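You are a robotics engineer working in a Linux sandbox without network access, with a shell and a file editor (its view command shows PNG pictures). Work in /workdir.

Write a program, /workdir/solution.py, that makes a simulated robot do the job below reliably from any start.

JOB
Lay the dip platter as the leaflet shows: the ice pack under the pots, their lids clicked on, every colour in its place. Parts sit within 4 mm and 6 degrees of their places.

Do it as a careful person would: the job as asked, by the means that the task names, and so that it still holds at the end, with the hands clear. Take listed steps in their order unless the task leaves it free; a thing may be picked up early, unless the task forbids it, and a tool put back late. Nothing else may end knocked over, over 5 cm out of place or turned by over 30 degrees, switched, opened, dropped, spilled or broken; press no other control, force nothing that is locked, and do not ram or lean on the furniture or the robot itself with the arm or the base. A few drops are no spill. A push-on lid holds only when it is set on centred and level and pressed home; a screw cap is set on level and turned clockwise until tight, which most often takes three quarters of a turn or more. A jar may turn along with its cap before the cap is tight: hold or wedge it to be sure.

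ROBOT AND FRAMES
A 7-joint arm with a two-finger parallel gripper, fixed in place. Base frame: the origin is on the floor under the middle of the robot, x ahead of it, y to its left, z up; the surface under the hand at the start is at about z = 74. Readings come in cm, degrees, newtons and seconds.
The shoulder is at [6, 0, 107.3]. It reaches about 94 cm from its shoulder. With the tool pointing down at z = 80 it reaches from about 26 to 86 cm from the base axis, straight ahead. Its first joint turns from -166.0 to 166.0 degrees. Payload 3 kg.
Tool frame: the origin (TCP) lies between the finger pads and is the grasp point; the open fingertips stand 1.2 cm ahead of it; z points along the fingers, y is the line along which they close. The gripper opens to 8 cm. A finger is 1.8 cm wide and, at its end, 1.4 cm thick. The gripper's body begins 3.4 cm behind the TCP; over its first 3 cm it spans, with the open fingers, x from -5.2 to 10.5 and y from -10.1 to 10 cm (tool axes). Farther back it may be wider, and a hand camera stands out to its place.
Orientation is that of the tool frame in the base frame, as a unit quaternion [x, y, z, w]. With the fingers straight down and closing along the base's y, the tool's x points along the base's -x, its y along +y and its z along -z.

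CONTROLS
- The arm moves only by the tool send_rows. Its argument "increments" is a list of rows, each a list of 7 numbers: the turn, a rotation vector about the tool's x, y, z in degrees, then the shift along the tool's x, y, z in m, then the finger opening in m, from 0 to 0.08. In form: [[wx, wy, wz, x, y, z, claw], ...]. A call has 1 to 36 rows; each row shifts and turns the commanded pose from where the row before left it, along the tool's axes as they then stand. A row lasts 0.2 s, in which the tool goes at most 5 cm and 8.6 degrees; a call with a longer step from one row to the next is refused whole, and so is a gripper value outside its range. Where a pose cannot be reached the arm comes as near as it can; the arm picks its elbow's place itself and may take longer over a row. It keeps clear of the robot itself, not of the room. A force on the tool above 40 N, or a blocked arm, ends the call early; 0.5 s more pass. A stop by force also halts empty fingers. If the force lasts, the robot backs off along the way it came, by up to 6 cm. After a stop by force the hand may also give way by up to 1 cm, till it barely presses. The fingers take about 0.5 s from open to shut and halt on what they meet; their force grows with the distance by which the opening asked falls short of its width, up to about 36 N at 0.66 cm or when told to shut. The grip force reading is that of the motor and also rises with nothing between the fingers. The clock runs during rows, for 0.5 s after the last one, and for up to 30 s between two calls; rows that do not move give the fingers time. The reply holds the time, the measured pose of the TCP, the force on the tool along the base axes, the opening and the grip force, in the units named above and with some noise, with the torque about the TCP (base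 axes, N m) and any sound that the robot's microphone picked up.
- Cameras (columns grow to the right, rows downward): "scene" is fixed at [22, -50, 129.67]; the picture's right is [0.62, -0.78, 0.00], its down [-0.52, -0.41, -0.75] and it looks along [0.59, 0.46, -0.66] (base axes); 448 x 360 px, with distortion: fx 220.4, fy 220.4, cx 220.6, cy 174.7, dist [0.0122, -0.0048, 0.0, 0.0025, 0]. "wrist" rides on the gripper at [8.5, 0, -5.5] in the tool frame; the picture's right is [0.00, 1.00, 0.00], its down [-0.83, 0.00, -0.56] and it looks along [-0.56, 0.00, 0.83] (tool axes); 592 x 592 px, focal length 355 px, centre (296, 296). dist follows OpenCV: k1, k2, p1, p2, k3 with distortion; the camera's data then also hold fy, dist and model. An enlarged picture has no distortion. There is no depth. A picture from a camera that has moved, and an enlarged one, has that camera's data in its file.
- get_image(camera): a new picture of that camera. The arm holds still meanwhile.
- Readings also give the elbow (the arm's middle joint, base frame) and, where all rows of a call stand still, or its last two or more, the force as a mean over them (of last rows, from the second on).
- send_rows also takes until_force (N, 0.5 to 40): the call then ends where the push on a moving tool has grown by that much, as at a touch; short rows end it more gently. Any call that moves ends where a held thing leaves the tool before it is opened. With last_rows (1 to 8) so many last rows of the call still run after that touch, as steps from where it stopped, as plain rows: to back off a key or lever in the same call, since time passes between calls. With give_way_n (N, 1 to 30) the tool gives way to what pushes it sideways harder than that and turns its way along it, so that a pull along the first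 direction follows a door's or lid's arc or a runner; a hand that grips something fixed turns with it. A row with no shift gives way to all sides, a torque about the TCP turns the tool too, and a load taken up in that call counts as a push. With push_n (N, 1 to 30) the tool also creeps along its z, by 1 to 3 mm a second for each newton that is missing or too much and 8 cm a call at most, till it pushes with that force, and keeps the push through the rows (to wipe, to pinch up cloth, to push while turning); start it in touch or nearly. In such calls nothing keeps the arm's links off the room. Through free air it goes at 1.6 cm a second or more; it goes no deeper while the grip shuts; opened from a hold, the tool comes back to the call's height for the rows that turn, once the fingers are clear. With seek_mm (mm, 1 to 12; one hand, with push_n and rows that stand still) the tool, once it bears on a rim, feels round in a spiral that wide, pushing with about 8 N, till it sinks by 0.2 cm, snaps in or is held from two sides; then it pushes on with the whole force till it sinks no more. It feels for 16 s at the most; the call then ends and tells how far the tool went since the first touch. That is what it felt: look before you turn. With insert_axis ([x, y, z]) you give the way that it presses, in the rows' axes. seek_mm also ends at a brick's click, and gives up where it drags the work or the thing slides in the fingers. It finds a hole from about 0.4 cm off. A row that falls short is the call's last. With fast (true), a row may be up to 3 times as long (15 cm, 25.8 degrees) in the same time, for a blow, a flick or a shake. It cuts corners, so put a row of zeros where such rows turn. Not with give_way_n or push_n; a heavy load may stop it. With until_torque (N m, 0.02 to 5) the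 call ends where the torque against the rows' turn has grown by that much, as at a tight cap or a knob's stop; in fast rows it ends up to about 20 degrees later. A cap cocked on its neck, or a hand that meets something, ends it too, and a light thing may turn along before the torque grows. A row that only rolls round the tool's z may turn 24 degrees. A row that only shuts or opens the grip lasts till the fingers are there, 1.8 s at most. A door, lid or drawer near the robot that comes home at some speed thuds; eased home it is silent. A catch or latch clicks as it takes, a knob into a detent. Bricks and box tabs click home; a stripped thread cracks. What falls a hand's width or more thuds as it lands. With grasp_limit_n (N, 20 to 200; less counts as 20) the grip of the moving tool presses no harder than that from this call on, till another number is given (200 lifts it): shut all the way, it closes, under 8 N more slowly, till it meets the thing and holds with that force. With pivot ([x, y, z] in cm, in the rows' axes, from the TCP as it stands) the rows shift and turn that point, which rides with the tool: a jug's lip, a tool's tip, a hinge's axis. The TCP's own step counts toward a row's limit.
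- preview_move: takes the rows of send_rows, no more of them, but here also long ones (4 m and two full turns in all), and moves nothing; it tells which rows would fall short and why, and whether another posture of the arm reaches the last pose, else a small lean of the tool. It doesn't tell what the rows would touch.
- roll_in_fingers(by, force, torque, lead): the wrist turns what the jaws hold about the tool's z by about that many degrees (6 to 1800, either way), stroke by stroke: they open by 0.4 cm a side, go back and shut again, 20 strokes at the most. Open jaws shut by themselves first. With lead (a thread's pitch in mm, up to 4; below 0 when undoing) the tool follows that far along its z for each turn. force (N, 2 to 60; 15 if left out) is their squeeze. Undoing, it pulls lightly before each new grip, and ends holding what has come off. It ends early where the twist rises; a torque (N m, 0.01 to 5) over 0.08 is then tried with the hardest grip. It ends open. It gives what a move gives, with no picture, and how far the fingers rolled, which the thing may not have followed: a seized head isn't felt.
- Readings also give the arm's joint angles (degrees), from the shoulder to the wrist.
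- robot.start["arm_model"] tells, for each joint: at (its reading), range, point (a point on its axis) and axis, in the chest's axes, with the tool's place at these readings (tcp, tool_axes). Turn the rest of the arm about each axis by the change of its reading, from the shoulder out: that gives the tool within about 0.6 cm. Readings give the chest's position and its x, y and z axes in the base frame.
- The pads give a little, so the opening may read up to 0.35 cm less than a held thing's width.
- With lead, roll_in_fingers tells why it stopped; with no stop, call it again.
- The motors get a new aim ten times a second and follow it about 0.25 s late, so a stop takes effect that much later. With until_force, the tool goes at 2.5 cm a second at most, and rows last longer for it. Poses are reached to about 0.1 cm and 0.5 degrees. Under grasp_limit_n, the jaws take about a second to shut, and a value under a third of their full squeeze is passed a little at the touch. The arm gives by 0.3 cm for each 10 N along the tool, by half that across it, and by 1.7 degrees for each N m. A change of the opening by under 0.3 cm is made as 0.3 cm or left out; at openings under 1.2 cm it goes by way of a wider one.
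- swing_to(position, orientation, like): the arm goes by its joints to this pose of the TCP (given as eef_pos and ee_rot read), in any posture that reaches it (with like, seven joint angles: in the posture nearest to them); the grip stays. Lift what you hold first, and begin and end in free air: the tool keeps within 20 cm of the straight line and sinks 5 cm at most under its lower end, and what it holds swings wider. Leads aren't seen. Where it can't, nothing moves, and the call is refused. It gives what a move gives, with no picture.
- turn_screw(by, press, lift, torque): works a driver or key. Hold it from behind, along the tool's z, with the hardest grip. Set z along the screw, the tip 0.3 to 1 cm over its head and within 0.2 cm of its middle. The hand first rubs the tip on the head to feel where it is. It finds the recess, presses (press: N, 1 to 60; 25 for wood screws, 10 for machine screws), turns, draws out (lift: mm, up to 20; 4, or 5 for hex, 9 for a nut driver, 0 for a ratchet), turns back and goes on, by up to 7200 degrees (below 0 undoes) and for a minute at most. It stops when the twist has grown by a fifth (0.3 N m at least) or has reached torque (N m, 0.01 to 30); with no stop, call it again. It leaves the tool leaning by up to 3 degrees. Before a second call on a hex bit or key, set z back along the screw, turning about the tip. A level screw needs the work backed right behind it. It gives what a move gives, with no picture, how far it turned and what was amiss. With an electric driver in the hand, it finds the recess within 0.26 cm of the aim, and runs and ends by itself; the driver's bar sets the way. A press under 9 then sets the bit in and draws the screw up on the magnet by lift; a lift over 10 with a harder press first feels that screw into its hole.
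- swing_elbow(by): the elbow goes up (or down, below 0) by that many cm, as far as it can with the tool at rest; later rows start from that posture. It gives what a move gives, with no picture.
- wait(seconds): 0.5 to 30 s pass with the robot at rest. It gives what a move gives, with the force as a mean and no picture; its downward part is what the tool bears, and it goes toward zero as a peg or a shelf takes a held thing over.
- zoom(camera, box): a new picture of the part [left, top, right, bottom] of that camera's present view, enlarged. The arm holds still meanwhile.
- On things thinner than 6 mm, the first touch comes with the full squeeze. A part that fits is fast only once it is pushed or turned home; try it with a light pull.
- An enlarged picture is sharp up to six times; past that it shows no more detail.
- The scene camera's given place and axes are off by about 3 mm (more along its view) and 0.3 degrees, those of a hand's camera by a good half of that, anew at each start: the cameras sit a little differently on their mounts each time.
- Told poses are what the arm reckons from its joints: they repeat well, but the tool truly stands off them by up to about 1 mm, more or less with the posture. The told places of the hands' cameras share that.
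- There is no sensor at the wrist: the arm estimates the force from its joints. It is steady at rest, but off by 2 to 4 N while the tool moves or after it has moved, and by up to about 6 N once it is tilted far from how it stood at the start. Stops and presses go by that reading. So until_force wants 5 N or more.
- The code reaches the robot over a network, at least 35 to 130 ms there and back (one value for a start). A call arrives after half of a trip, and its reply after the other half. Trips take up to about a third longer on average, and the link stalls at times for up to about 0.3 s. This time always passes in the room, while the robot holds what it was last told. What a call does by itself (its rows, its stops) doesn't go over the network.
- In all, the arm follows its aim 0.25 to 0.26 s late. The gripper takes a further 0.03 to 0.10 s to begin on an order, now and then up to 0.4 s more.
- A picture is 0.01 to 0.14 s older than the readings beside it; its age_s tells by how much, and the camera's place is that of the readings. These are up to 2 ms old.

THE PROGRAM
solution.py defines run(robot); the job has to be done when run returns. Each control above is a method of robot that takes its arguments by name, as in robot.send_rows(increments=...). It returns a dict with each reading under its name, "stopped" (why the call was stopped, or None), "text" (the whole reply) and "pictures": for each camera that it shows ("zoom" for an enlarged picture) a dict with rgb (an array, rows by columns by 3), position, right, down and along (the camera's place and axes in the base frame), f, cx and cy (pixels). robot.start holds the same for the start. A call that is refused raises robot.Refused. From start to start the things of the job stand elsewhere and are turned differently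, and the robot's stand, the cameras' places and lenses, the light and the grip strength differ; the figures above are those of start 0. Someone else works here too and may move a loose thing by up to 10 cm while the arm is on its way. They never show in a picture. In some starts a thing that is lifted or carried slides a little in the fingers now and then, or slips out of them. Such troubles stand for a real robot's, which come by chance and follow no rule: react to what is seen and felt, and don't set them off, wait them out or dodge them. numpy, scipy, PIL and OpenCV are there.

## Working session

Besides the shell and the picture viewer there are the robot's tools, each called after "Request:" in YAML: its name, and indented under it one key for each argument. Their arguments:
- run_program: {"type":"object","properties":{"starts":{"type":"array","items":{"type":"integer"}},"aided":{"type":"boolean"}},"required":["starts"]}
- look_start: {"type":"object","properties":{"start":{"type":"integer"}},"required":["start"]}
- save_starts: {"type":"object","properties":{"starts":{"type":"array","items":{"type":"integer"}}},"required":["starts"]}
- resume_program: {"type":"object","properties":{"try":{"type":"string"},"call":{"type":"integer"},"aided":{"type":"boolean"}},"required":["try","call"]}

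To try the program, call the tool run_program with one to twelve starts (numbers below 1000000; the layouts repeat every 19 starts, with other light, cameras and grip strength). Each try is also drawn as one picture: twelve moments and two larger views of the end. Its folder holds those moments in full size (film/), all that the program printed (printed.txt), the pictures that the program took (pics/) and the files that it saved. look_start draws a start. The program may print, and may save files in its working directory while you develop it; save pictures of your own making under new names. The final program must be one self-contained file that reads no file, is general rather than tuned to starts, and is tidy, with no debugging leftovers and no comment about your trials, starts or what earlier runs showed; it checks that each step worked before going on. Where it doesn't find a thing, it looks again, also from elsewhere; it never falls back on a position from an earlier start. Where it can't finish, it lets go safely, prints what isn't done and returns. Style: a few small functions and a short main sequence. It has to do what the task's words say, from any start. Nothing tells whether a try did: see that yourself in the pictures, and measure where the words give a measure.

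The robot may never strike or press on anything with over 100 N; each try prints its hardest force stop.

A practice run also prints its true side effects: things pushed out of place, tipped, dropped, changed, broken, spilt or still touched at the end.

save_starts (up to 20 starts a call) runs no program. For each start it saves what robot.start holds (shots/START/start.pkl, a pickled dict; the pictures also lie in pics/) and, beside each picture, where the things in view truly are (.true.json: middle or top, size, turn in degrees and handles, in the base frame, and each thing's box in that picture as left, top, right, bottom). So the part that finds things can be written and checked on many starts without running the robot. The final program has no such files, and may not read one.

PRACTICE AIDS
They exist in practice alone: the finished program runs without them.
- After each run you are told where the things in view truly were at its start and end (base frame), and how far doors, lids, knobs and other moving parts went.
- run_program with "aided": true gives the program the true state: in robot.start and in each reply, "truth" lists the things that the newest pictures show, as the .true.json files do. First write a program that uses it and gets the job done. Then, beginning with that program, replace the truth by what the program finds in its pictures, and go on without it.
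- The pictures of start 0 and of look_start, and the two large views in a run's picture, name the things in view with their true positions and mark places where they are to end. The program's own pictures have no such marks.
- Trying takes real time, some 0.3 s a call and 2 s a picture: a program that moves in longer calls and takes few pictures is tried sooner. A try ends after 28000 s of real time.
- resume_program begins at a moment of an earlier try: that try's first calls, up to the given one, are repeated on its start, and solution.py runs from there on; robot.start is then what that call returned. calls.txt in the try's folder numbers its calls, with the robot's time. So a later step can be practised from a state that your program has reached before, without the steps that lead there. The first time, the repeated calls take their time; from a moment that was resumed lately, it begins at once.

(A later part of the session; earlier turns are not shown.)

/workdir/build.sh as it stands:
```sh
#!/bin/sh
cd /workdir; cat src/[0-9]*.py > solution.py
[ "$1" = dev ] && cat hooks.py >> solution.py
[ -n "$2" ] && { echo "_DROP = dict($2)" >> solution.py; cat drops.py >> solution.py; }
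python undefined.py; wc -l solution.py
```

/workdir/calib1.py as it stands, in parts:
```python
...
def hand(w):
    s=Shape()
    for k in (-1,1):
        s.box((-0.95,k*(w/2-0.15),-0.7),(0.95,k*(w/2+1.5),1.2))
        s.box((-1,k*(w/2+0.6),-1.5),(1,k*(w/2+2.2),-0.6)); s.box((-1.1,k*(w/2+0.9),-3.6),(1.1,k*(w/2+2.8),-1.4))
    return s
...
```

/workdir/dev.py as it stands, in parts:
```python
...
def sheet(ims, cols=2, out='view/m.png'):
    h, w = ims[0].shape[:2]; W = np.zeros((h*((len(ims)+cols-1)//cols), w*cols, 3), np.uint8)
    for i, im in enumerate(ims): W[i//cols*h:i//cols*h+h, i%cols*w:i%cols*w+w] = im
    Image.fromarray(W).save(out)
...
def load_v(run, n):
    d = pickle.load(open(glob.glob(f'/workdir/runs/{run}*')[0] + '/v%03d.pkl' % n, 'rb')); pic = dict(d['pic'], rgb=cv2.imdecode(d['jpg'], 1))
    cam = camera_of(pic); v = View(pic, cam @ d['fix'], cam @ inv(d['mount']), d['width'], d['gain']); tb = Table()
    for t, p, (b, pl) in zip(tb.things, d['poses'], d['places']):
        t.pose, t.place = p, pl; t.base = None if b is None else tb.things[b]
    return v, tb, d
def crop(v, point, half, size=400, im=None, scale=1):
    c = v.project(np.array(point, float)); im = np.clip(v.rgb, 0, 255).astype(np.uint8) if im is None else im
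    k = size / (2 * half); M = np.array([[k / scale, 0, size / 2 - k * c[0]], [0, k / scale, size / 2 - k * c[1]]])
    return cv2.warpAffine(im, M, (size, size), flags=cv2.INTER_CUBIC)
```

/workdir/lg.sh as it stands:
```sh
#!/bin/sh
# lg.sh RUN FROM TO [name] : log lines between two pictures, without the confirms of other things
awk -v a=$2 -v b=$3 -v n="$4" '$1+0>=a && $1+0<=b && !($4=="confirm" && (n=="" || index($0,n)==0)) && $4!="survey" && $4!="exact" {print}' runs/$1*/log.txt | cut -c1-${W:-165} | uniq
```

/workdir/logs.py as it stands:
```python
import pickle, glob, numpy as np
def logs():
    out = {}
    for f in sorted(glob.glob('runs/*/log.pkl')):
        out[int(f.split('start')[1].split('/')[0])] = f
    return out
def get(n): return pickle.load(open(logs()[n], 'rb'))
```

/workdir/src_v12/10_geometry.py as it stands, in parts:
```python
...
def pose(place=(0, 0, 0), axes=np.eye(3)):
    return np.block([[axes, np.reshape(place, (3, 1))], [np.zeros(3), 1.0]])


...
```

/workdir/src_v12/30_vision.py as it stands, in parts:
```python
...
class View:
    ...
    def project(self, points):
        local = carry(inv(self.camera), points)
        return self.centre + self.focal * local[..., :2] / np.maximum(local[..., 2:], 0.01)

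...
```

View /workdir/view/m.png

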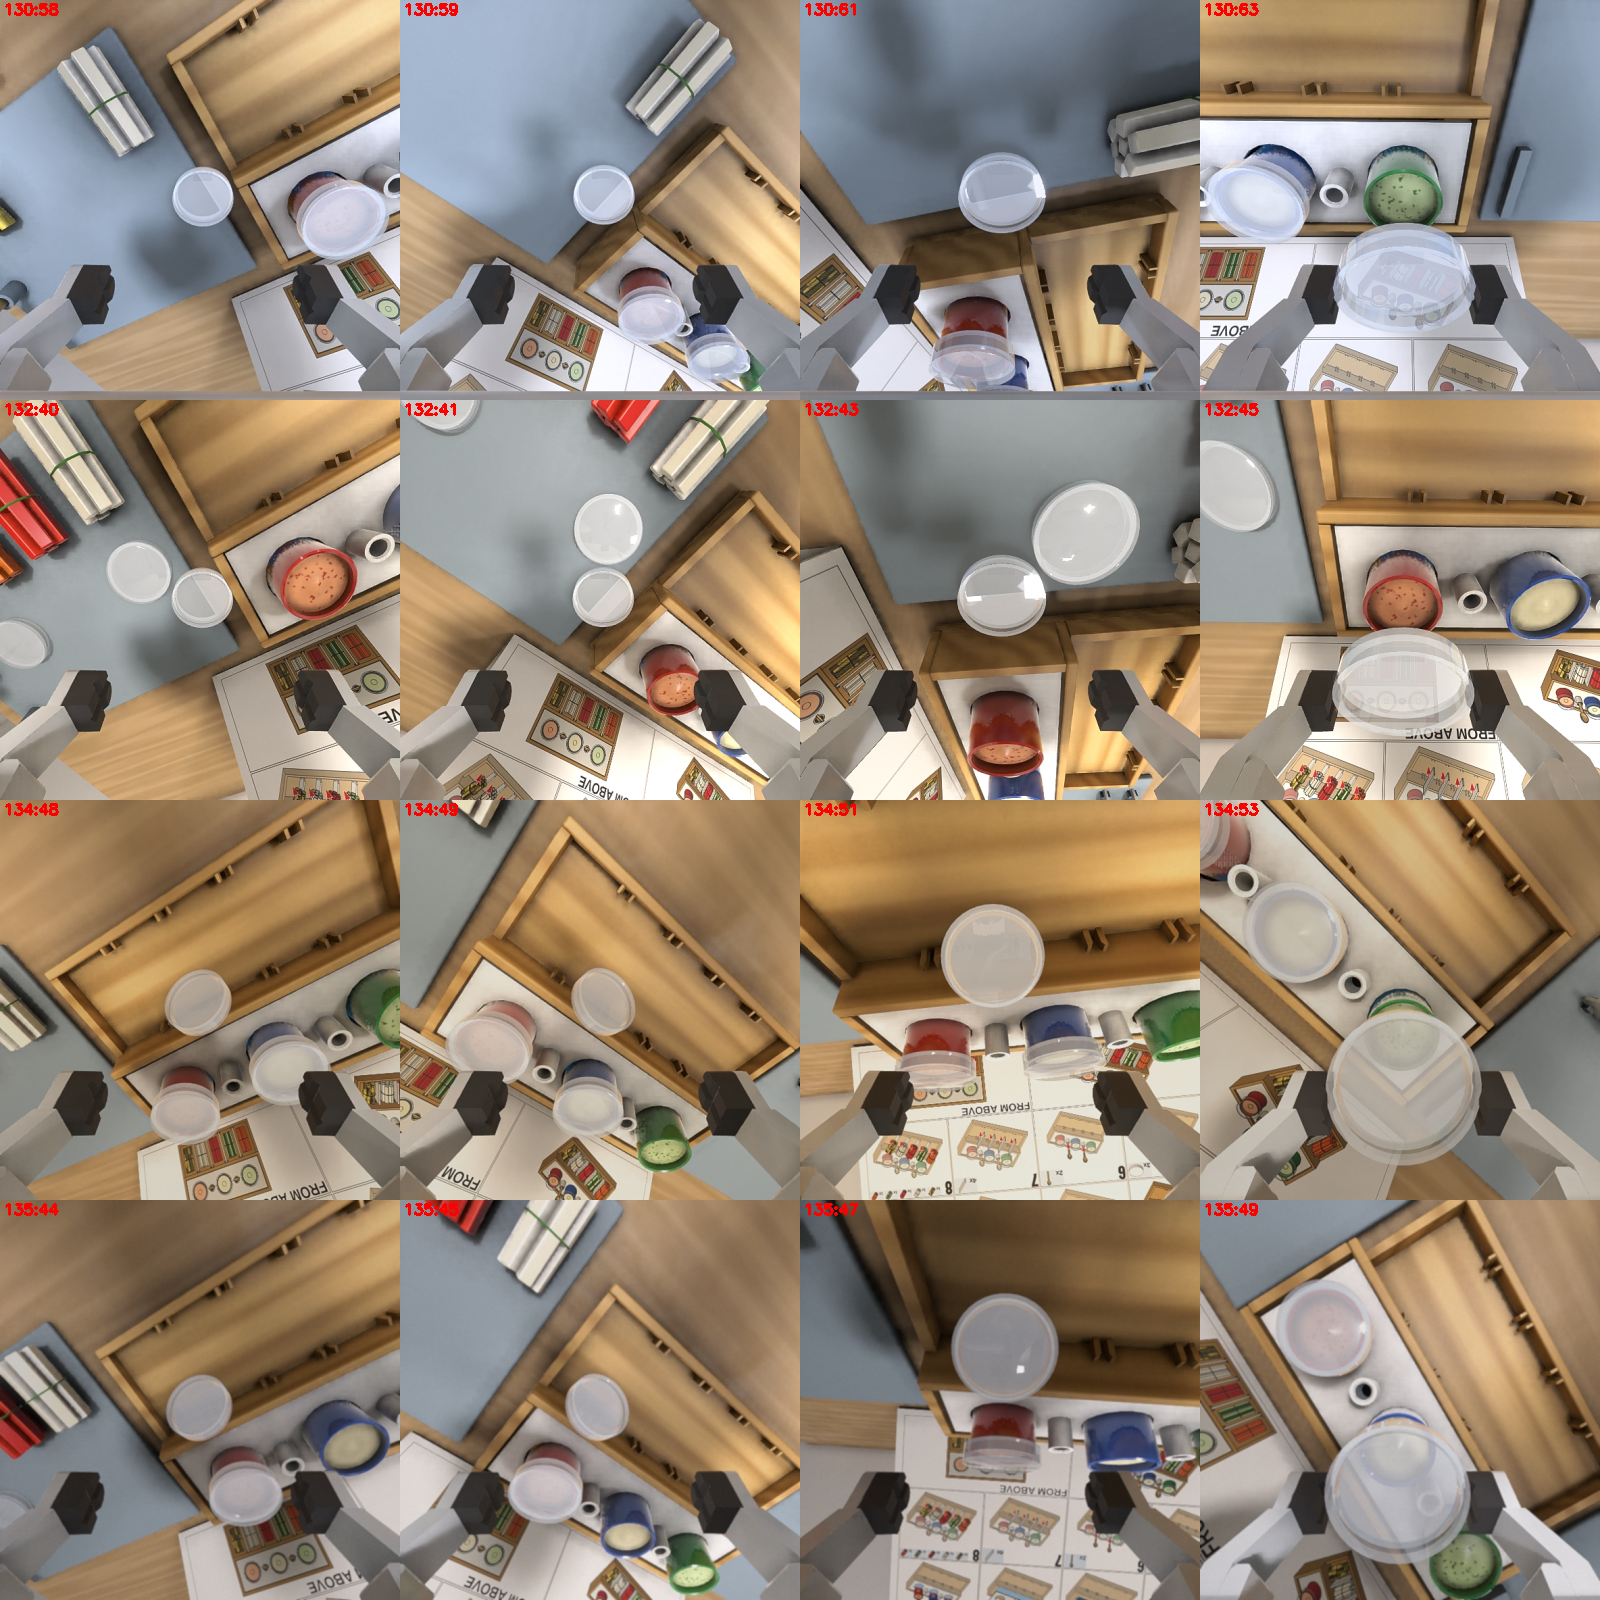

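```bash
cd /workdir && cat src/10_geometry.py src/30_vision.py
```

```text
# ---------------------------------------------------------------- poses (4 x 4, cm, degrees)

EX, EY, EZ = np.eye(3)
DOWN = np.diag([-1.0, 1.0, -1.0])


def pose(place=(0, 0, 0), axes=np.eye(3)):
    return np.block([[axes, np.reshape(place, (3, 1))], [np.zeros(3), 1.0]])


def turn(vector):
    return Rotation.from_rotvec(np.radians(vector)).as_matrix()


def flat(x=0.0, y=0.0, z=0.0, yaw=0.0):
    return pose((x, y, z), turn(yaw * EZ))


def carry(m, points):
    return np.asarray(points, float) @ m[:3, :3].T + m[:3, 3]


def shifted(m, by):
    return pose(m[:3, 3] + by, m[:3, :3])


def nudged(m, step):
    """The pose shifted by step[:3] and turned about its origin by the rotation vector step[3:]."""
    return pose(m[:3, 3] + step[:3], turn(step[3:]) @ m[:3, :3])


def between(a, b):
    """The step that nudges pose a to pose b."""
    return np.append(b[:3, 3] - a[:3, 3], np.degrees(Rotation.from_matrix(b[:3, :3] @ a[:3, :3].T).as_rotvec()))


def gap(a, b):
    """How far two poses are apart, in cm and in degrees."""
    return norm(between(a, b).reshape(2, 3), axis=1)


def yaw_of(m):
    return np.degrees(np.arctan2(m[1, 0] - m[0, 1], m[0, 0] + m[1, 1]))


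def unit(v):
    return v / np.maximum(norm(v, axis=-1, keepdims=True), 1e-9)


def dot(a, b):
    return np.einsum("...i,...i", a, b)


def circle(count, start=0.0):
    angles = np.radians(start + np.arange(count) * 360 / count)
    return np.column_stack([np.cos(angles), np.sin(angles), 0 * angles])


def grid(a, b, counts):
    return np.stack(np.meshgrid(*map(np.linspace, a, b, counts)), -1).reshape(-1, 3)


def shell(a, b, spacing):
    """Points all over the faces of a block."""
    counts = (np.abs(np.subtract(b, a)) / spacing + 2).astype(int)
    return np.vstack([grid(a, b, np.where(axis, 2, counts)) for axis in np.eye(3)])


# ---------------------------------------------------------------- wire models

class Shape:
    """A thing's edges and colours as they show in a picture, and the solids that it fills."""

    def __init__(self, grain=0.2, plain=False):
        self.grain, self.plain = grain, plain      # plain: of one colour right up to its outline
        self.edges = np.zeros((0, 14))        # point, way, two face normals, rounding, shows as a crease
        self.skin = np.zeros((0, 7))          # point, normal, colour
        self.surface = np.zeros((0, 3))
        self.boxes, self.drums = [], []

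    def add_edges(self, points, ways, face_a, face_b, rounding=0.0, crease=True):
        columns = np.broadcast_arrays(points, ways, face_a, face_b)
        self.edges = np.vstack([self.edges, np.hstack([*columns, np.tile([rounding, crease], (len(points), 1))])])
        return self

    def line(self, a, b, face_a=EZ, face_b=EZ, rounding=0.0, spacing=0.5, crease=True):
        way = np.subtract(b, a)
        count = max(2, int(norm(way) / spacing + 0.4))
        points = a + np.outer((np.arange(count) + 1) / (count + 1), way)
        return self.add_edges(points - rounding * (face_a + face_b), unit(way), face_a, face_b, rounding, crease)

    def ring(self, centre, radius, up=1, out=1):
        radial = circle(max(16, int(14 * radius)))
        return self.add_edges(centre + radius * radial, np.cross(EZ, radial), up * EZ, out * radial)

    def box(self, a, b, edges="", rounding=0.0, spacing=0.5):
        """A block between two corners; edges names those that show: t(op), u(pright), b(ottom)."""
        low, high = np.minimum(a, b), np.maximum(a, b)
        self.boxes.append((low + 0.3 * rounding, high - 0.3 * rounding))
        self.surface = np.vstack([self.surface, shell(low, high, self.grain)])
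        for (way, u, v), s, t in product([(EX, EY, EZ), (EY, EX, EZ), (EZ, EX, EY)], (-1, 1), (-1, 1)):
            if ("u" if way[2] else "t" if t > 0 else "b") in edges:
                start = np.where(s * u + t * v > 0, high, low)
                self.line(start, start + way * (high - low), s * u, t * v, rounding, spacing)
        return self

    def drum(self, x, y, low, high, radius, shows=True):
        self.drums.append((x, y, low, high, radius))
        out, arc, z = shell((0, 0, low), (radius, 2 * np.pi * radius, high), self.grain).T
        self.surface = np.vstack([self.surface, np.c_[x + out * np.cos(arc / radius), y + out * np.sin(arc / radius), z]])
        for u, v in product((-EX, EX), (-EY, EY)) if shows else ():
            corner = (x, y, 0) + radius * (u + v)
            self.line(corner + low * EZ, corner + high * EZ, u, v, radius, 0.35, crease=False)
        return self

    def paint(self, colour, points, normals=(0, 0, 0)):
        columns = np.broadcast_arrays(points, normals)
        self.skin = np.vstack([self.skin, np.hstack([*columns, np.full((len(points), 1), list(COLOURS).index(colour))])])
        return self

    @cached_property
    def halo(self):
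        """Points around the shape, painted like it."""
        corners = grid(self.surface.min(0) - 1.2, self.surface.max(0) + 1.2, (2, 2, 2))
        return np.column_stack([corners, 0 * corners, np.full(8, self.skin[0, 6])])

    def outline(self, eye, chosen=slice(None)):
        """Points on the edges as seen from eye (or from many), the edges' ways, which of them show,
        and for those that bound the thing, the way out of it."""
        points, ways, face_a, face_b, rounding, crease = np.hsplit(self.edges[chosen], [3, 6, 9, 12, 13])
        sight = eye[..., None, :] - points
        see_a, see_b = dot(sight, face_a) > 0, dot(sight, face_b) > 0
        across = np.cross(ways, sight)
        near = np.minimum(rounding / norm(across, axis=-1, keepdims=True), 1)
        across = unit(across)
        tangent = across * np.sign(dot(across, face_a + face_b))[..., None] * np.sqrt(1 - near ** 2)
        bulge = np.where((see_a & see_b)[..., None], unit(face_a + face_b), tangent + near * np.cross(across, ways))
        rim = see_a ^ see_b
        return points + rounding * bulge, ways, rim | (see_a & (crease[:, 0] > 0)), tangent * rim[..., None]

    def hides(self, eye, points, margin):
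        """Which points lie behind the solids, grown by margin."""
        sight = eye - points + 1e-9
        hidden = np.zeros(len(points), bool)
        for low, high in self.boxes:
            a, b = (low - margin - points) / sight, (high + margin - points) / sight
            hidden |= np.maximum(np.minimum(a, b).max(1), 0) < np.minimum(np.maximum(a, b).min(1), 1)
        for x, y, low, high, radius in self.drums:
            a, b = (low - margin - points[:, 2]) / sight[:, 2], (high + margin - points[:, 2]) / sight[:, 2]
            first, last = np.maximum(np.minimum(a, b), 0), np.minimum(np.maximum(a, b), 1)
            off, way = points[:, :2] - (x, y), sight[:, :2]
            nearest = np.clip(-dot(off, way) / dot(way, way), first, last)
            hidden |= (first < last) & (norm(off + nearest[:, None] * way, axis=1) < radius + margin)
        return hidden


# ---------------------------------------------------------------- pictures

RANDOM = np.random.default_rng(0)
MODEL_ERROR = 0.06      # how true the models' edges are, in cm


def bits(*colours):
    return np.uint16(sum(1 << list(COLOURS).index(colour) for colour in colours))


def camera_of(picture):
    return pose(picture["position"], np.column_stack([picture[key] for key in ("right", "down", "along")]))


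class View:
    """A picture of the hand's camera, with the camera's pose and the hand that shows in it."""

    def __init__(self, picture, camera, tool, opening, gain=1):
        self.rgb, self.glare = cv2.GaussianBlur(picture["rgb"] * np.float32(gain), (0, 0), 0.8), 255 * np.float32(np.min(gain))
        self.focal, self.centre = picture["f"], np.array([picture["cx"], picture["cy"]]) - 0.5
        self.camera, self.hand = camera, Thing("hand", fingers_shape(round(opening, 1)), tool)
        self.fresh = np.ones(self.rgb.shape[:2], bool)      # where edges are not accounted for

    def project(self, points):
        local = carry(inv(self.camera), points)
        return self.centre + self.focal * local[..., :2] / np.maximum(local[..., 2:], 0.01)

    def read(self, image, pixels):
        """The image's values at these pixels; zero outside it."""
        u, v = np.moveaxis(np.clip(pixels + 0.5, 0, np.array(image.shape[1::-1]) - 1).astype(int), -1, 0)
        return image[v, u]

    def hidden(self, points, things, margin=0.12):
        hidden = np.zeros(len(points), bool)
        for thing in things:
            back = inv(thing.pose)
            hidden |= thing.shape.hides(carry(back, self.camera[:3, 3]), carry(back, points), margin)
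        return hidden

    def since(self, before, ground):
        """The same view with what an earlier one from that place shows too blanked out: its edges, its wood and its white."""
        square = self.camera[:3, 3] + self.camera[:3, 2] * (ground - self.camera[2, 3]) / self.camera[2, 2] + 8 * circle(4)
        warp = cv2.getPerspectiveTransform(np.float32(before.project(square)), np.float32(self.project(square)))
        old, seen = (cv2.warpPerspective(image, warp, self.free.shape[::-1]) for image in (before.detail, np.uint8(before.free)))
        high, low = cv2.dilate(old, np.ones((5, 5))), cv2.erode(old, np.ones((5, 5)))
        differs = (np.maximum(self.detail - high, low - self.detail) - 0.1 * (high - low)).max(2) > 0.02
        new = (cv2.blur(np.float32(differs), (7, 7)) > 0.12) | (seen == 0)
        view = copy(self)
        view.fresh = new | ((high - low).max(2) < 0.05)
        view.colours = np.where(new, self.colours, self.colours & ~bits("wood", "white", "beige"))
        return view

    def without(self, known, covered):
        """The same view with the edges of the known things and what is behind them blanked out, and the covered things wholly."""
        fresh, depth = np.uint8(self.fresh), np.full((148, 148), 1000, np.float32)
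        for thing in known:
            points, ways, _, _ = edges_in_view(self, thing, [])
            cv2.polylines(fresh, self.project(points[:, None] + 0.5 * np.stack([ways, -ways], 1)).round().astype(np.int32), False, 0, 4)
            points = carry(thing.pose, thing.shape.surface[::2])
            cells = np.clip(self.project(points) * 148 / self.free.shape[::-1], 0, 147).astype(int)
            np.minimum.at(depth, (cells[:, 1], cells[:, 0]), np.float32(norm(points - self.camera[:3, 3], axis=1)))
        free = self.free.astype(np.uint8)
        for thing in covered:
            points = carry(thing.pose, thing.shape.surface[::7])
            points = points[carry(inv(self.camera), points)[:, 2] > 2]
            if len(points):
                cv2.fillConvexPoly(free, cv2.convexHull(self.project(points).astype(np.int32)), 0)
        view = copy(self)
        view.free, view.fresh, view.grain, view.colours = free > 0, fresh > 0, self.grain * fresh, self.colours
        view.depth = free * cv2.resize(cv2.morphologyEx(depth, cv2.MORPH_OPEN, np.ones((3, 3))), free.shape[::-1], interpolation=cv2.INTER_NEAREST)
        return view

    @cached_property
    def free(self):
        """Where the picture shows something other than the fingers."""
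        size = self.rgb.shape[1::-1]
        pixels = grid((0, 0, 1), (size[0], size[1], 1), (148, 148, 1))
        far = carry(self.camera, 30 * (pixels - (*self.centre, 0)) / (self.focal, self.focal, 1))
        free = np.pad(~self.hidden(far, [self.hand]).reshape(148, 148)[1:-1, 1:-1], 1)
        return cv2.resize(free.astype(np.uint8), size, interpolation=cv2.INTER_NEAREST) > 0

    @cached_property
    def depth(self):
        """How far one sees at each pixel, at the most."""
        return 1000 * np.float32(self.free)

    @cached_property
    def detail(self):
        """The picture without light and shade."""
        shaded = np.log(self.rgb + 10)
        return shaded - cv2.GaussianBlur(shaded, (0, 0), 4)

    @cached_property
    def grain(self):
        """The way of the edges around each pixel, as a complex number of twice its angle."""
        slope = (cv2.Sobel(self.rgb, -1, 0, 1) - 1j * cv2.Sobel(self.rgb, -1, 1, 0)) / 8
        square = (slope ** 2).sum(2)
        real, imaginary, power = (cv2.GaussianBlur(part, (0, 0), 2.0) for part in (square.real, square.imag, (abs(slope) ** 2).sum(2)))
        return (real + 1j * imaginary) / (power + 15)

    @cached_property
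    def colours(self):
        """For each pixel, a bit for each of COLOURS that it has."""
        hue, saturation, value = cv2.split(cv2.cvtColor(np.minimum(self.rgb, self.glare), cv2.COLOR_RGB2HSV))
        saturation += 0.25 * (saturation > 0.15) * (np.median(self.rgb, 2) > self.glare)      # glare washes colours out
        hue -= 6 * (saturation > 0.6) * (self.rgb[..., 0] > 0.98 * self.glare)               # and turns orange yellowish
        return sum(bits(name) * ((abs((hue - middle + 180) % 360 - 180) <= wide) & (least <= saturation) & (saturation <= most) & (value >= dark))
                   for name, (middle, wide, least, most, dark) in COLOURS.items())


def colour_share(skin, poses, views):
    """For each pose, the share of the skin that shows in its own colour."""
    points, normals, colour = np.hsplit(skin, [3, 6])
    good, seen = 0, 0.2 * len(points)
    own = 1 << colour[:, 0].astype(int)
    shaded = abs(poses[:, 2, :3] @ normals.T) < 0.7 * norm(normals, axis=1)     # then white looks beige, and a dip is too dark to tell
    wanted, telling = own | bits("beige") * (shaded & (own == bits("white"))), ~shaded | (own == own[0])
    for view in views:
        eyes = np.einsum("ni,nij->nj", view.camera[:3, 3] - poses[:, :3, 3], poses[:, :3, :3])
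        pixels = view.project(points @ poses[:, :3, :3].transpose(0, 2, 1) + poses[:, None, :3, 3])
        shows = (view.read(view.depth, pixels) > norm(eyes[:, None] - points, axis=2) - 1.5) & (eyes @ normals.T >= dot(points, normals))
        shows, matches = shows & telling, view.read(view.colours, pixels) & wanted > 0
        good, seen = good + (shows & matches).sum(1), seen + shows.sum(1)
    return good / seen


def edge_share(shape, poses, views):
    """For each pose, how well the pictures' edges run along the shape's."""
    chosen = np.linspace(0, len(shape.edges) - 1, 110).astype(int)
    good, seen = 0, 15
    for view in views:
        eyes = np.einsum("ni,nij->nj", view.camera[:3, 3] - poses[:, :3, 3], poses[:, :3, :3])
        points, ways, shows, _ = shape.outline(eyes, chosen)
        pixels, ahead = (view.project(p @ poses[:, :3, :3].transpose(0, 2, 1) + poses[:, None, :3, 3]) for p in (points, points + 0.05 * ways))
        shows &= view.read(view.depth, pixels) > norm(eyes[:, None] - points, axis=2) - 1.5
        way = unit(ahead - pixels) @ (1, -1j)
        good, seen = good + (shows * (view.read(view.grain, pixels) * way ** 2).real).sum(1), seen + shows.sum(1)
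    return good / seen


def scatter(poses, spread, count):
    """So many poses strewn around the given ones."""
    poses = np.array(poses)[np.arange(count) % len(poses)]
    steps = RANDOM.normal(size=(count, 6)) * spread
    poses[:, :3, 3] += steps[:, :3]
    poses[:, :3, :3] = turn(steps[:, 3:]) @ poses[:, :3, :3]
    return poses


def likely_poses(shape, guesses, views, spread, relief=None):
    """Climbs from the best of many guessed poses to the few that suit the pictures best; they rest on the relief."""
    def resting(poses):
        if relief:
            poses[:, 2, 3] += relief.rise(poses, feelers)[:, 0]
        return poses

    def contrast(poses):
        likely = relief.covers(poses @ middle) * np.interp((poses @ middle)[:, 2, 3] - relief.ground, (4, 9), (1, 0.5)) if relief else 1
        return likely * colour_share(shape.skin, poses, views) * (1 - 0.6 * colour_share(shape.halo, poses, views))

    def merit(poses):
        return contrast(poses) * (0.3 + edge_share(shape, poses, views))

    middle, feelers = pose(shape.surface.mean(0)), RANDOM.choice(shape.surface, 70)
    shares = np.concatenate([contrast(resting(part)) for part in np.array_split(guesses, len(guesses) // 5000 + 1)])
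    poses = guesses[np.argsort(-shares)[:min(12000, 1500 + (shares > 0.6 * shares.max()).sum())]]
    merits = np.concatenate([merit(part) for part in np.array_split(poses, 4)])
    for keep, scale in (200, 1.0), (120, 0.8), (80, 0.6), (60, 0.4), (50, 0.3), (40, 0.2):
        best = np.argsort(-merits)[:keep]
        tried = np.concatenate([poses[best], resting(scatter(poses[best] @ middle, scale * spread, 9 * keep) @ inv(middle))])
        merits = merit(tried).reshape(10, keep)
        poses, merits = tried[merits.argmax(0) * keep + np.arange(keep)], merits.max(0)
    distinct = []
    for at in poses[np.argsort(-merits)]:
        if all(gap(at @ middle, other @ middle)[0] > 0.8 for other in distinct):
            distinct.append(at)
    return distinct[:5]


def edges_in_view(view, thing, others):
    """The thing's edge points that the view shows, their ways along and out, and their share of all that face it."""
    eye, axes = carry(inv(thing.pose), view.camera[:3, 3]), thing.pose[:3, :3]
    points, ways, facing, outward = thing.shape.outline(eye)
    facing &= ~thing.shape.hides(eye, points, -0.05)
    points = carry(thing.pose, points)
    shows = facing & (abs(view.project(points) / view.rgb.shape[1::-1] - 0.5) < 0.49).all(1)
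    shows[shows] = ~view.hidden(points[shows], others) & view.read(view.fresh, view.project(points[shows]))
    return points[shows], ways[shows] @ axes.T, outward[shows] @ axes.T, shows.sum() / max(facing.sum(), 1)


def edge_marks(view, thing, others, frame, reach):
    """For the thing's edge points in view: how a step in frame moves them across the edge (pixels),
    and the offsets and strengths of the nearby edges in the picture."""
    points, ways, outward, _ = edges_in_view(view, thing, others)
    if not len(points):
        return np.zeros((0, 14))
    pixels = view.project(points)
    along = unit(view.project(points + 0.01 * ways) - pixels)
    across = along[:, ::-1] * (1, -1)
    side = np.sign(dot(view.project(points + 0.01 * outward) - pixels, across))[:, None]
    by_shift = np.column_stack([dot(view.project(points + 0.01 * axis) - pixels, across) / 0.01 for axis in frame[:3, :3].T])
    by_turn = np.radians(np.cross(carry(inv(frame), points), by_shift))
    span = min(reach * norm(by_shift, axis=1).mean(), 40) + 3
    offsets = np.arange(-span, span, 0.34)
    strip = (pixels[:, None] + offsets[:, None] * across[:, None]).astype(np.float32)
    profile = sum(cv2.remap(view.rgb, strip + np.float32(k * along[:, None]), None, cv2.INTER_CUBIC, borderMode=cv2.BORDER_REPLICATE) for k in (-2, 0, 2)) / 3
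    slope = norm(profile[:, 4:] - profile[:, :-4], axis=2)
    peaks = (slope[:, 1:-1] * (slope[:, 1:-1] >= slope[:, 2:]) * (slope[:, 1:-1] > slope[:, :-2])) ** 2
    peaks *= view.read(view.fresh, strip[:, 3:-3]) / (peaks + 60)
    if thing.shape.plain:
        own = view.colours >> int(thing.shape.skin[0, 6]) & 1 > 0
        inside, outside = (view.read(own, strip[:, 3:-3] + k * (side * across)[:, None]) for k in (-2.5, 2.5))
        bounding = peaks * (inside & ~outside)
        peaks = np.where(bounding.max(1, keepdims=True) > 0.3, np.maximum(bounding, 0.15 * peaks), peaks)
    strongest = np.argsort(-peaks, axis=1)[:, :4]
    blur = np.maximum(MODEL_ERROR * norm(by_shift, axis=1, keepdims=True), 1)
    return np.hstack([np.hstack([by_shift, by_turn, offsets[3:-3][strongest]]) / blur, np.take_along_axis(peaks, strongest, 1)])


def best_step(marks, spread, so_far, starts, widest):
    """The step that lays most edge points on edges of the picture, and the share that then lie on one;
    in that share, few edges that run one way count as much as many that run another."""
    moves, offsets, strengths = np.hsplit(marks, [6, 10])
    steps = RANDOM.normal(size=(starts, 6)) * spread * np.linspace(0, 1, starts)[:, None]
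    for width in np.geomspace(widest, 1.0, 9):
        miss = offsets - (steps @ moves.T)[..., None]
        near = strengths * np.exp(-0.5 * (miss / width) ** 2)
        total = near.sum(2) + 0.1
        stiffness = (moves.T * (1 - 0.1 / total)[:, None]) @ moves + np.diag((2 * width / spread) ** 2)
        pull = ((near * miss).sum(2) / total) @ moves - (steps + so_far) * (2 * width / spread) ** 2
        steps += np.linalg.solve(stiffness, pull[..., None])[..., 0]
    best = np.argmax(np.log(total).sum(1) - 2 * (((steps + so_far) / spread) ** 2).sum(1))
    ways = unit(moves[:, :3])
    weights = dot(ways @ inv(ways.T @ ways + (4 + len(ways) / 12) * np.eye(3)), ways)
    return steps[best], near[best].max(1) @ weights / max(weights.sum(), 1.6)


def fit(thing, views, others, spread, frame=None):
    """The thing's pose near the present one that suits the pictures' edges best, and how well.
    spread is how far it may be off, in the axes of frame."""
    frame = pose(thing.pose[:3, 3]) if frame is None else frame
    spread, total = np.array(spread, float), np.zeros(6)
    moved = Thing(thing.name, thing.shape, thing.pose)
    reach = 2.5 * spread[:3].max() + 4 * np.radians(spread[3:].max())
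    for scale, starts, widest in (1, 120, 4.0), (0.25, 1, 2.0), (0.1, 1, 1.2):
        marks = np.vstack([edge_marks(view, moved, others + [view.hand] * (thing.name != "fingers"), frame, scale * reach) for view in views])
        if len(marks) < 8:
            return thing.pose, 0.0
        step, share = best_step(marks, spread, total, starts, widest)
        total += step
        moved.pose = frame @ nudged(pose(), total) @ inv(frame) @ thing.pose
    return moved.pose, share
```

```bash
cd /workdir && W=150 ./lg.sh 050_start134 54 69 lid | sed -n 5,34p; echo == 135; W=150 ./lg.sh 050_start135 50 66 lid | grep -v "send_rows stopped" | head -30; tail -4 runs/050_start135/log.txt; echo == 130; n=$(grep -m1 "DROP div" runs/050_start130/log.txt | awk '{print $1}'); W=150 ./lg.sh 050_start130 $n 999 divider | grep -v "confirm" | head -22; cat mk_resume.py
```

```text
 54 c335 t589     send_rows stopped in row 9: the force on the tool changed by None F [-0.6, -0.7, 1.0] w 1.0 [4.77 8.65 9.56]
 54 c335 t589   lower (1.6, 0.2) left 0.65 F [-0.6 -0.7  1. ]
 54 c343 t596   !! press_on it did not click on
 54 c343 t596 recover
 60 c370 t634 search lid True [0.08, 0.34, 0.28, 0.34, 0.34, 0.34, 0.71, 0.46] [4.82 8.58 7.84] 
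 62 c378 t662 confirm lid True [0.79, 0.79, 0.55] [4.62 8.57 8.05]  off 1.07 3.6
 62 c378 t662 confirm lid True [0.62, 0.62, 0.54] [ 4.92 -8.8   6.99]  off 0.30 0.0
 62 c378 t662 confirm lid True [0.71, 0.71, 0.67] [4.95 0.03 7.03]  off 0.10 0.0
 62 c378 t662 plan lid  pick [47. -0.  4.] put [-0. -0.  0.] open 7.5
 64 c386 t681 confirm lid True [0.79, 0.79, 0.65] [4.61 8.49 8.12]  off 1.19 3.8
 64 c386 t681 plan lid  pick [47. -2.  3.] put [-0. -0.  0.] open 7.5
 64 c390 t692   lower (np.float64(3.0), 0.4) left 0.05 F [-0.7 -0.1  0.6]
 66 c398 t700   inhand [0.37, 0.69, 0.69, 0.7, 0.66, 0.68]  w 5.44 
 66 c398 t700   base True q 0.89 vis 0.57 [5.08 8.88 2.59] ERR [-0.04 -0.    0.03] yaw -1.0 tilt 0/0
 66 c402 t706     send_rows stopped in row 6: the force on the tool changed by None F [-0.4, -0.2, 0.5] w 5.43 [4.51 8.84 9.55]
 66 c402 t706   lower (1.1, 0.2) left 0.60 F [-0.4 -0.2  0.5]
 66 c404 t709     send_rows stopped in row 5: the force on the tool changed by None F [-0.2, 0.6, 0.5] w 5.42 [5.28 8.86 9.52]
 66 c406 t711     send_rows stopped in row 3: the force on the tool changed by None F [-0.5, -0.3, 1.2] w 5.42 [4.84 8.88 9.56]
 66 c406 t711   lower (np.float64(1.2481356940357586), 0.2) left 1.21 F [-0.5 -0.3  1.2]
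 66 c406 t711   go_in 1.2081356940357466 dz 1.11
 67 c411 t716   inhand [0.35, 0.69, 0.46, 0.81, 0.4, 0.82] SLID [ 0.01 -0.    0.19  0.17  0.03 -0.  ] w 5.42 
 67 c411 t716   base True q 0.90 vis 0.57 [4.89 8.91 2.58] ERR [-0.03  0.03  0.03] yaw -3.0 tilt 0/0
 67 c415 t722     send_rows stopped in row 6: the force on the tool changed by None F [-1.2, -0.3, -0.2] w 5.42 [4.15 8.8  9.76]
 67 c415 t722   lower (1.1, 0.2) left 0.55 F [-1.2 -0.3 -0.2]
 67 c419 t726     send_rows stopped in row 4: the force on the tool changed by None F [-0.2, 0.2, 0.5] w 5.42 [4.69 8.73 9.52]
 67 c419 t726   lower (np.float64(0.9725317215357933), 0.2) left 0.98 F [-0.2  0.2  0.5]
 67 c419 t726   go_in 0.9825317215357785 dz 0.88
 68 c424 t731   inhand [0.33, 0.82, 0.75, 0.75, 0.8, 0.81]  w 5.42 
 68 c424 t731   base True q 0.86 vis 0.57 [4.89 8.89 2.58] ERR [-0.03  0.01  0.03] yaw -3.0 tilt 0/0
 68 c427 t736     send_rows stopped in row 6: the force on the tool changed by None F [0.3, 0.3, 0.2] w 5.42 [4.38 8.75 9.7 ]
== 135
 50 c291 t526   inhand [0.3, 0.8, 0.62, 0.69, 0.75, 0.78]  w 5.47 
 50 c291 t526   base True q 0.78 vis 0.05 [4.93 0.09 2.6 ] ERR [-0.    0.29  0.04] yaw -13.1 tilt 0/0
 50 c295 t532   lower (1.1, 0.2) left 0.35 F [-0.7  1.8  3. ]
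 50 c299 t537   lower (np.float64(1.0990945481442282), 0.2) left 1.06 F [-0.3  2.4  0. ]
 50 c299 t537   go_in 1.0590945481442162 dz 0.96
 51 c304 t541   inhand [0.27, 0.8, 0.6, 0.75, 0.67, 0.77] SLID [-0.38 -0.    0.65  0.    0.    0.  ] w 5.47 
 51 c304 t541   base True q 0.77 vis 0.00 [4.93 0.09 2.6 ] ERR [-0.2   0.09  0.04] yaw -15.1 tilt 0/0
 51 c308 t547   lower (1.1, 0.2) left -0.01 F [-1.2  0.9  0.1]
 51 c312 t552   lower (np.float64(0.289105323763286), 0.2) left 0.29 F [-0.3  0.8  0.1]
 51 c312 t552   go_in 0.28910532376328035 dz 0.19
 52 c316 t557 confirm lid True [0.46, 0.49, 0.48] [5.02 0.19 7.05]  off 0.13 0.0
 52 c316 t557   base True q 0.52 vis 0.00 [4.93 0.09 2.6 ] ERR [-0.2  -0.01  0.04] yaw -15.1 tilt 0/0
 52 c316 t557 CHECK lid off 0.13 0.0
 52 c316 t557 press_on
 52 c321 t568   lower (1.6, 0.2) left 0.66 F [-2.6  2.5  1.3]
 52 c329 t576   !! press_on it did not click on
 52 c329 t576 recover
 58 c356 t614 search lid True [0.03, 0.03, 0.03, 0.05, 0.42, 0.38, 0.41, 0.61] [4.9  0.03 7.64] 
 60 c364 t642 confirm lid True [0.69, 0.68] [5.06 0.04 7.57]  off 0.53 19.6
 60 c364 t642 confirm lid True [0.66, 0.66, 0.55] [ 4.98 -8.51  7.03]  off 0.14 0.0
 60 c364 t642 confirm lid True [0.85, 0.84, 0.81] [ -0.6  -35.43   0.8 ]  
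 60 c364 t642 plan lid  pick [ 21.   3. -12.] put [ 0. -0.  7.] open 7.5
 62 c372 t662 confirm lid True [0.62, 0.63] [4.98 0.11 7.54]  off 0.50 16.3
 62 c372 t662 plan lid  pick [37.  3. -8.] put [ 0. -0.  7.] open 7.5
 62 c376 t673   lower (np.float64(3.0), 0.4) left 0.06 F [-1.5  1.9  1. ]
 64 c384 t682   inhand [0.25, 0.52, 0.44, 0.56, 0.48, 0.57]  w 5.49 
 64 c384 t682   base True q 0.86 vis 0.48 [5.18 0.17 2.59] ERR [-0.15  0.07  0.04] yaw -15.0 tilt 0/0
 64 c386 t686   lower (1.1, 0.2) left 0.12 F [-0.7  2.4  3.5]
 64 c390 t690   lower (np.float64(1.1251028086345145), 0.2) left 0.83 F [-1.9  2.8 -0.1]
 64 c390 t690   go_in 0.8251028086345116 dz 0.73
140 c910 t1536 put_aside
141 c915 t1544   inhand [0.11, 0.86, 0.46, 0.5, 0.5, 0.58]  w 5.47 
141 c919 t1550   lower (1.5,) left 0.21 F [0.3 3.7 4.5]
141 c919 t1550   go_in 0.20999999999999375 dz 0.28
== 130
196 c1309 t2126 DROP divider [-5.95 11.68  8.16]
196 c1309 t2126   !! travel dropped on purpose
196 c1309 t2126   !! put_down dropped on purpose
196 c1309 t2126 recover
202 c1336 t2163 search divider True [0.73, 0.75, 0.49, 0.46, 0.41, 0.74, 0.76, 0.37] [-9.56 15.42  0.97] ERR [ 0.1  -0.02 -0.03] yaw 0.1 tilt 90/90
204 c1344 t2206 plan divider PARK pick [207.  23. -47.] put [ -0.  -0. -38.] open 3.0
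204 c1344 t2206 plan divider  pick [90. -0. -0.] put [ 0.  0. -0.] open 1.4
205 c1348 t2226 plan divider  pick [90. -0.  0.] put [ 0.  0. -0.] open 1.4
205 c1352 t2233   lower (np.float64(3.0), 0.4) left 0.11 F [ 0.5  0.8 -1.7]
207 c1360 t2244   inhand [0.36, 0.91, 0.47, 0.53, 0.93, 0.91]  w 0.4 ERR [ 0.13  0.02 -0.1 ] yaw 0.0 tilt 0/0
207 c1360 t2244   base True q 0.86 vis 0.37 [-0.14 -0.05 -0.08] ERR [ 0.09  0.02 -0.08] yaw 0.0 tilt 0/0
207 c1362 t2251     send_rows stopped in row 20: the force on the tool changed b None F [-0.4, -0.3, 0.7] w 0.4 [-4.67  7.88  2.82]
207 c1362 t2251   lower (np.float32(4.798919),) left 0.17 F [-0.4 -0.3  0.7]
207 c1362 t2251   go_in 0.16891920089720713 dz 0.07
209 c1370 t2261   base True q 0.83 vis 0.35 [-0.15 -0.08 -0.09] ERR [ 0.08 -0.01 -0.08] yaw 0.0 tilt 0/0
209 c1370 t2261 CHECK divider off 0.30 1.7
209 c1370 t2261 plan divider PARK pick [207.  23. -47.] put [ -0.  -0. -38.] open 3.0
211 c1378 t2280 plan divider PARK pick [207.  10. -20.] put [ 27. -10.  20.] open 3.8
213 c1386 t2303 plan divider PARK pick [206.  25. -46.] put [-15. -10. -36.] open 3.0
215 c1394 t2327 plan divider PARK pick [207.  12. -18.] put [28. -9. 22.] open 3.3
215 c1400 t2341     send_rows stopped in row 9: the force on the tool changed by None F [2.1, -0.4, -1.1] w 3.3 [-8.07 17.79  2.51]
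215 c1400 t2341   lower (np.float64(3.2), 0.4) left 0.42 F [ 2.1 -0.4 -1.1]
"""usage: mk_resume.py RUN PIC exp.py : dev build that takes its state from a picture of an earlier run"""
import sys, pickle, glob, base64, os
run, n, exp = sys.argv[1], int(sys.argv[2]), sys.argv[3]
d = pickle.load(open(glob.glob(f'/workdir/runs/{run}*')[0] + '/v%03d.pkl' % n, 'rb'))
d = {k: v for k, v in d.items() if k not in ('jpg', 'pic', 'truth')}
os.system('./build.sh dev >/dev/null')
with open('solution.py', 'a') as f:
    f.write('\nimport base64\n_S = _pk.loads(base64.b64decode(%r))\n' % base64.b64encode(pickle.dumps(d)))
    f.write('''
def _state(robot):
    arm = Arm.__new__(Arm); _D['arm'] = arm; table = Table()
    arm.robot, arm.load, arm.heard = robot, None, ''
    arm.note(robot.wait(seconds=0.5)); arm.aim = arm.pose; arm.opening = round(arm.width, 1)
    arm.mount, arm.camera_fix, arm.gain, arm.squeeze = _S['mount'], _S['fix'], _S['gain'], 32
    for t, p, (b, pl) in zip(table.things, _S['poses'], _S['places']):
        t.pose, t.place = p, pl; t.base = None if b is None else table.things[b]
    for sort in ('pots', 'bundles'):
        if table.parts[sort][0].base: table.parts[sort].sort(key=lambda t: t.place[1, 3])
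    for t in table.things:
        if t.base: t.base.fitting.append(t); t.laid = bool(in_place(t))
    if _S['load']:
        k, at, seen = _S['load']; part = table.things[k]
        twin = min(part.kind.twins, key=lambda w: gap(part.goal @ w @ inv(at), arm.pose)[1])
        arm.load = Load(part, at, arm.width, arm.width + 1, twin); arm.opening = 0.0; arm.load.view = arm.look()
    return arm, table
def _run(robot): experiment(*_state(robot))
''')
    f.write(open(exp).read())
```

```bash
cd /workdir && cat > t_lid.py <<'E'
from dev import *
ims=[]
for run,ns in ('050_start130',(44,62,63)),('050_start132',(33,44,45)),('050_start134',(52,54,61,62,65,66)),('050_start135',(48,51,52,59,60,63)):
    for n in ns:
        v,tb,d=load_v(run,n)
        lids=tb.parts['lids']; l=min(lids,key=lambda l:norm(v.project(l.pose[:3,3])-(296,350)))
        p=v.hand.pose[:3,3] if 5<d['width']<5.7 else l.pose[:3,3]
        im=crop(v,p,355*3.8/norm(p-v.camera[:3,3]),266); cv2.putText(im,run[-3:]+':%d'%n,(3,14),0,0.5,(255,0,0),2); ims.append(im)
sheet(ims,6)
E
python t_lid.py
```

```text
(no output)
```

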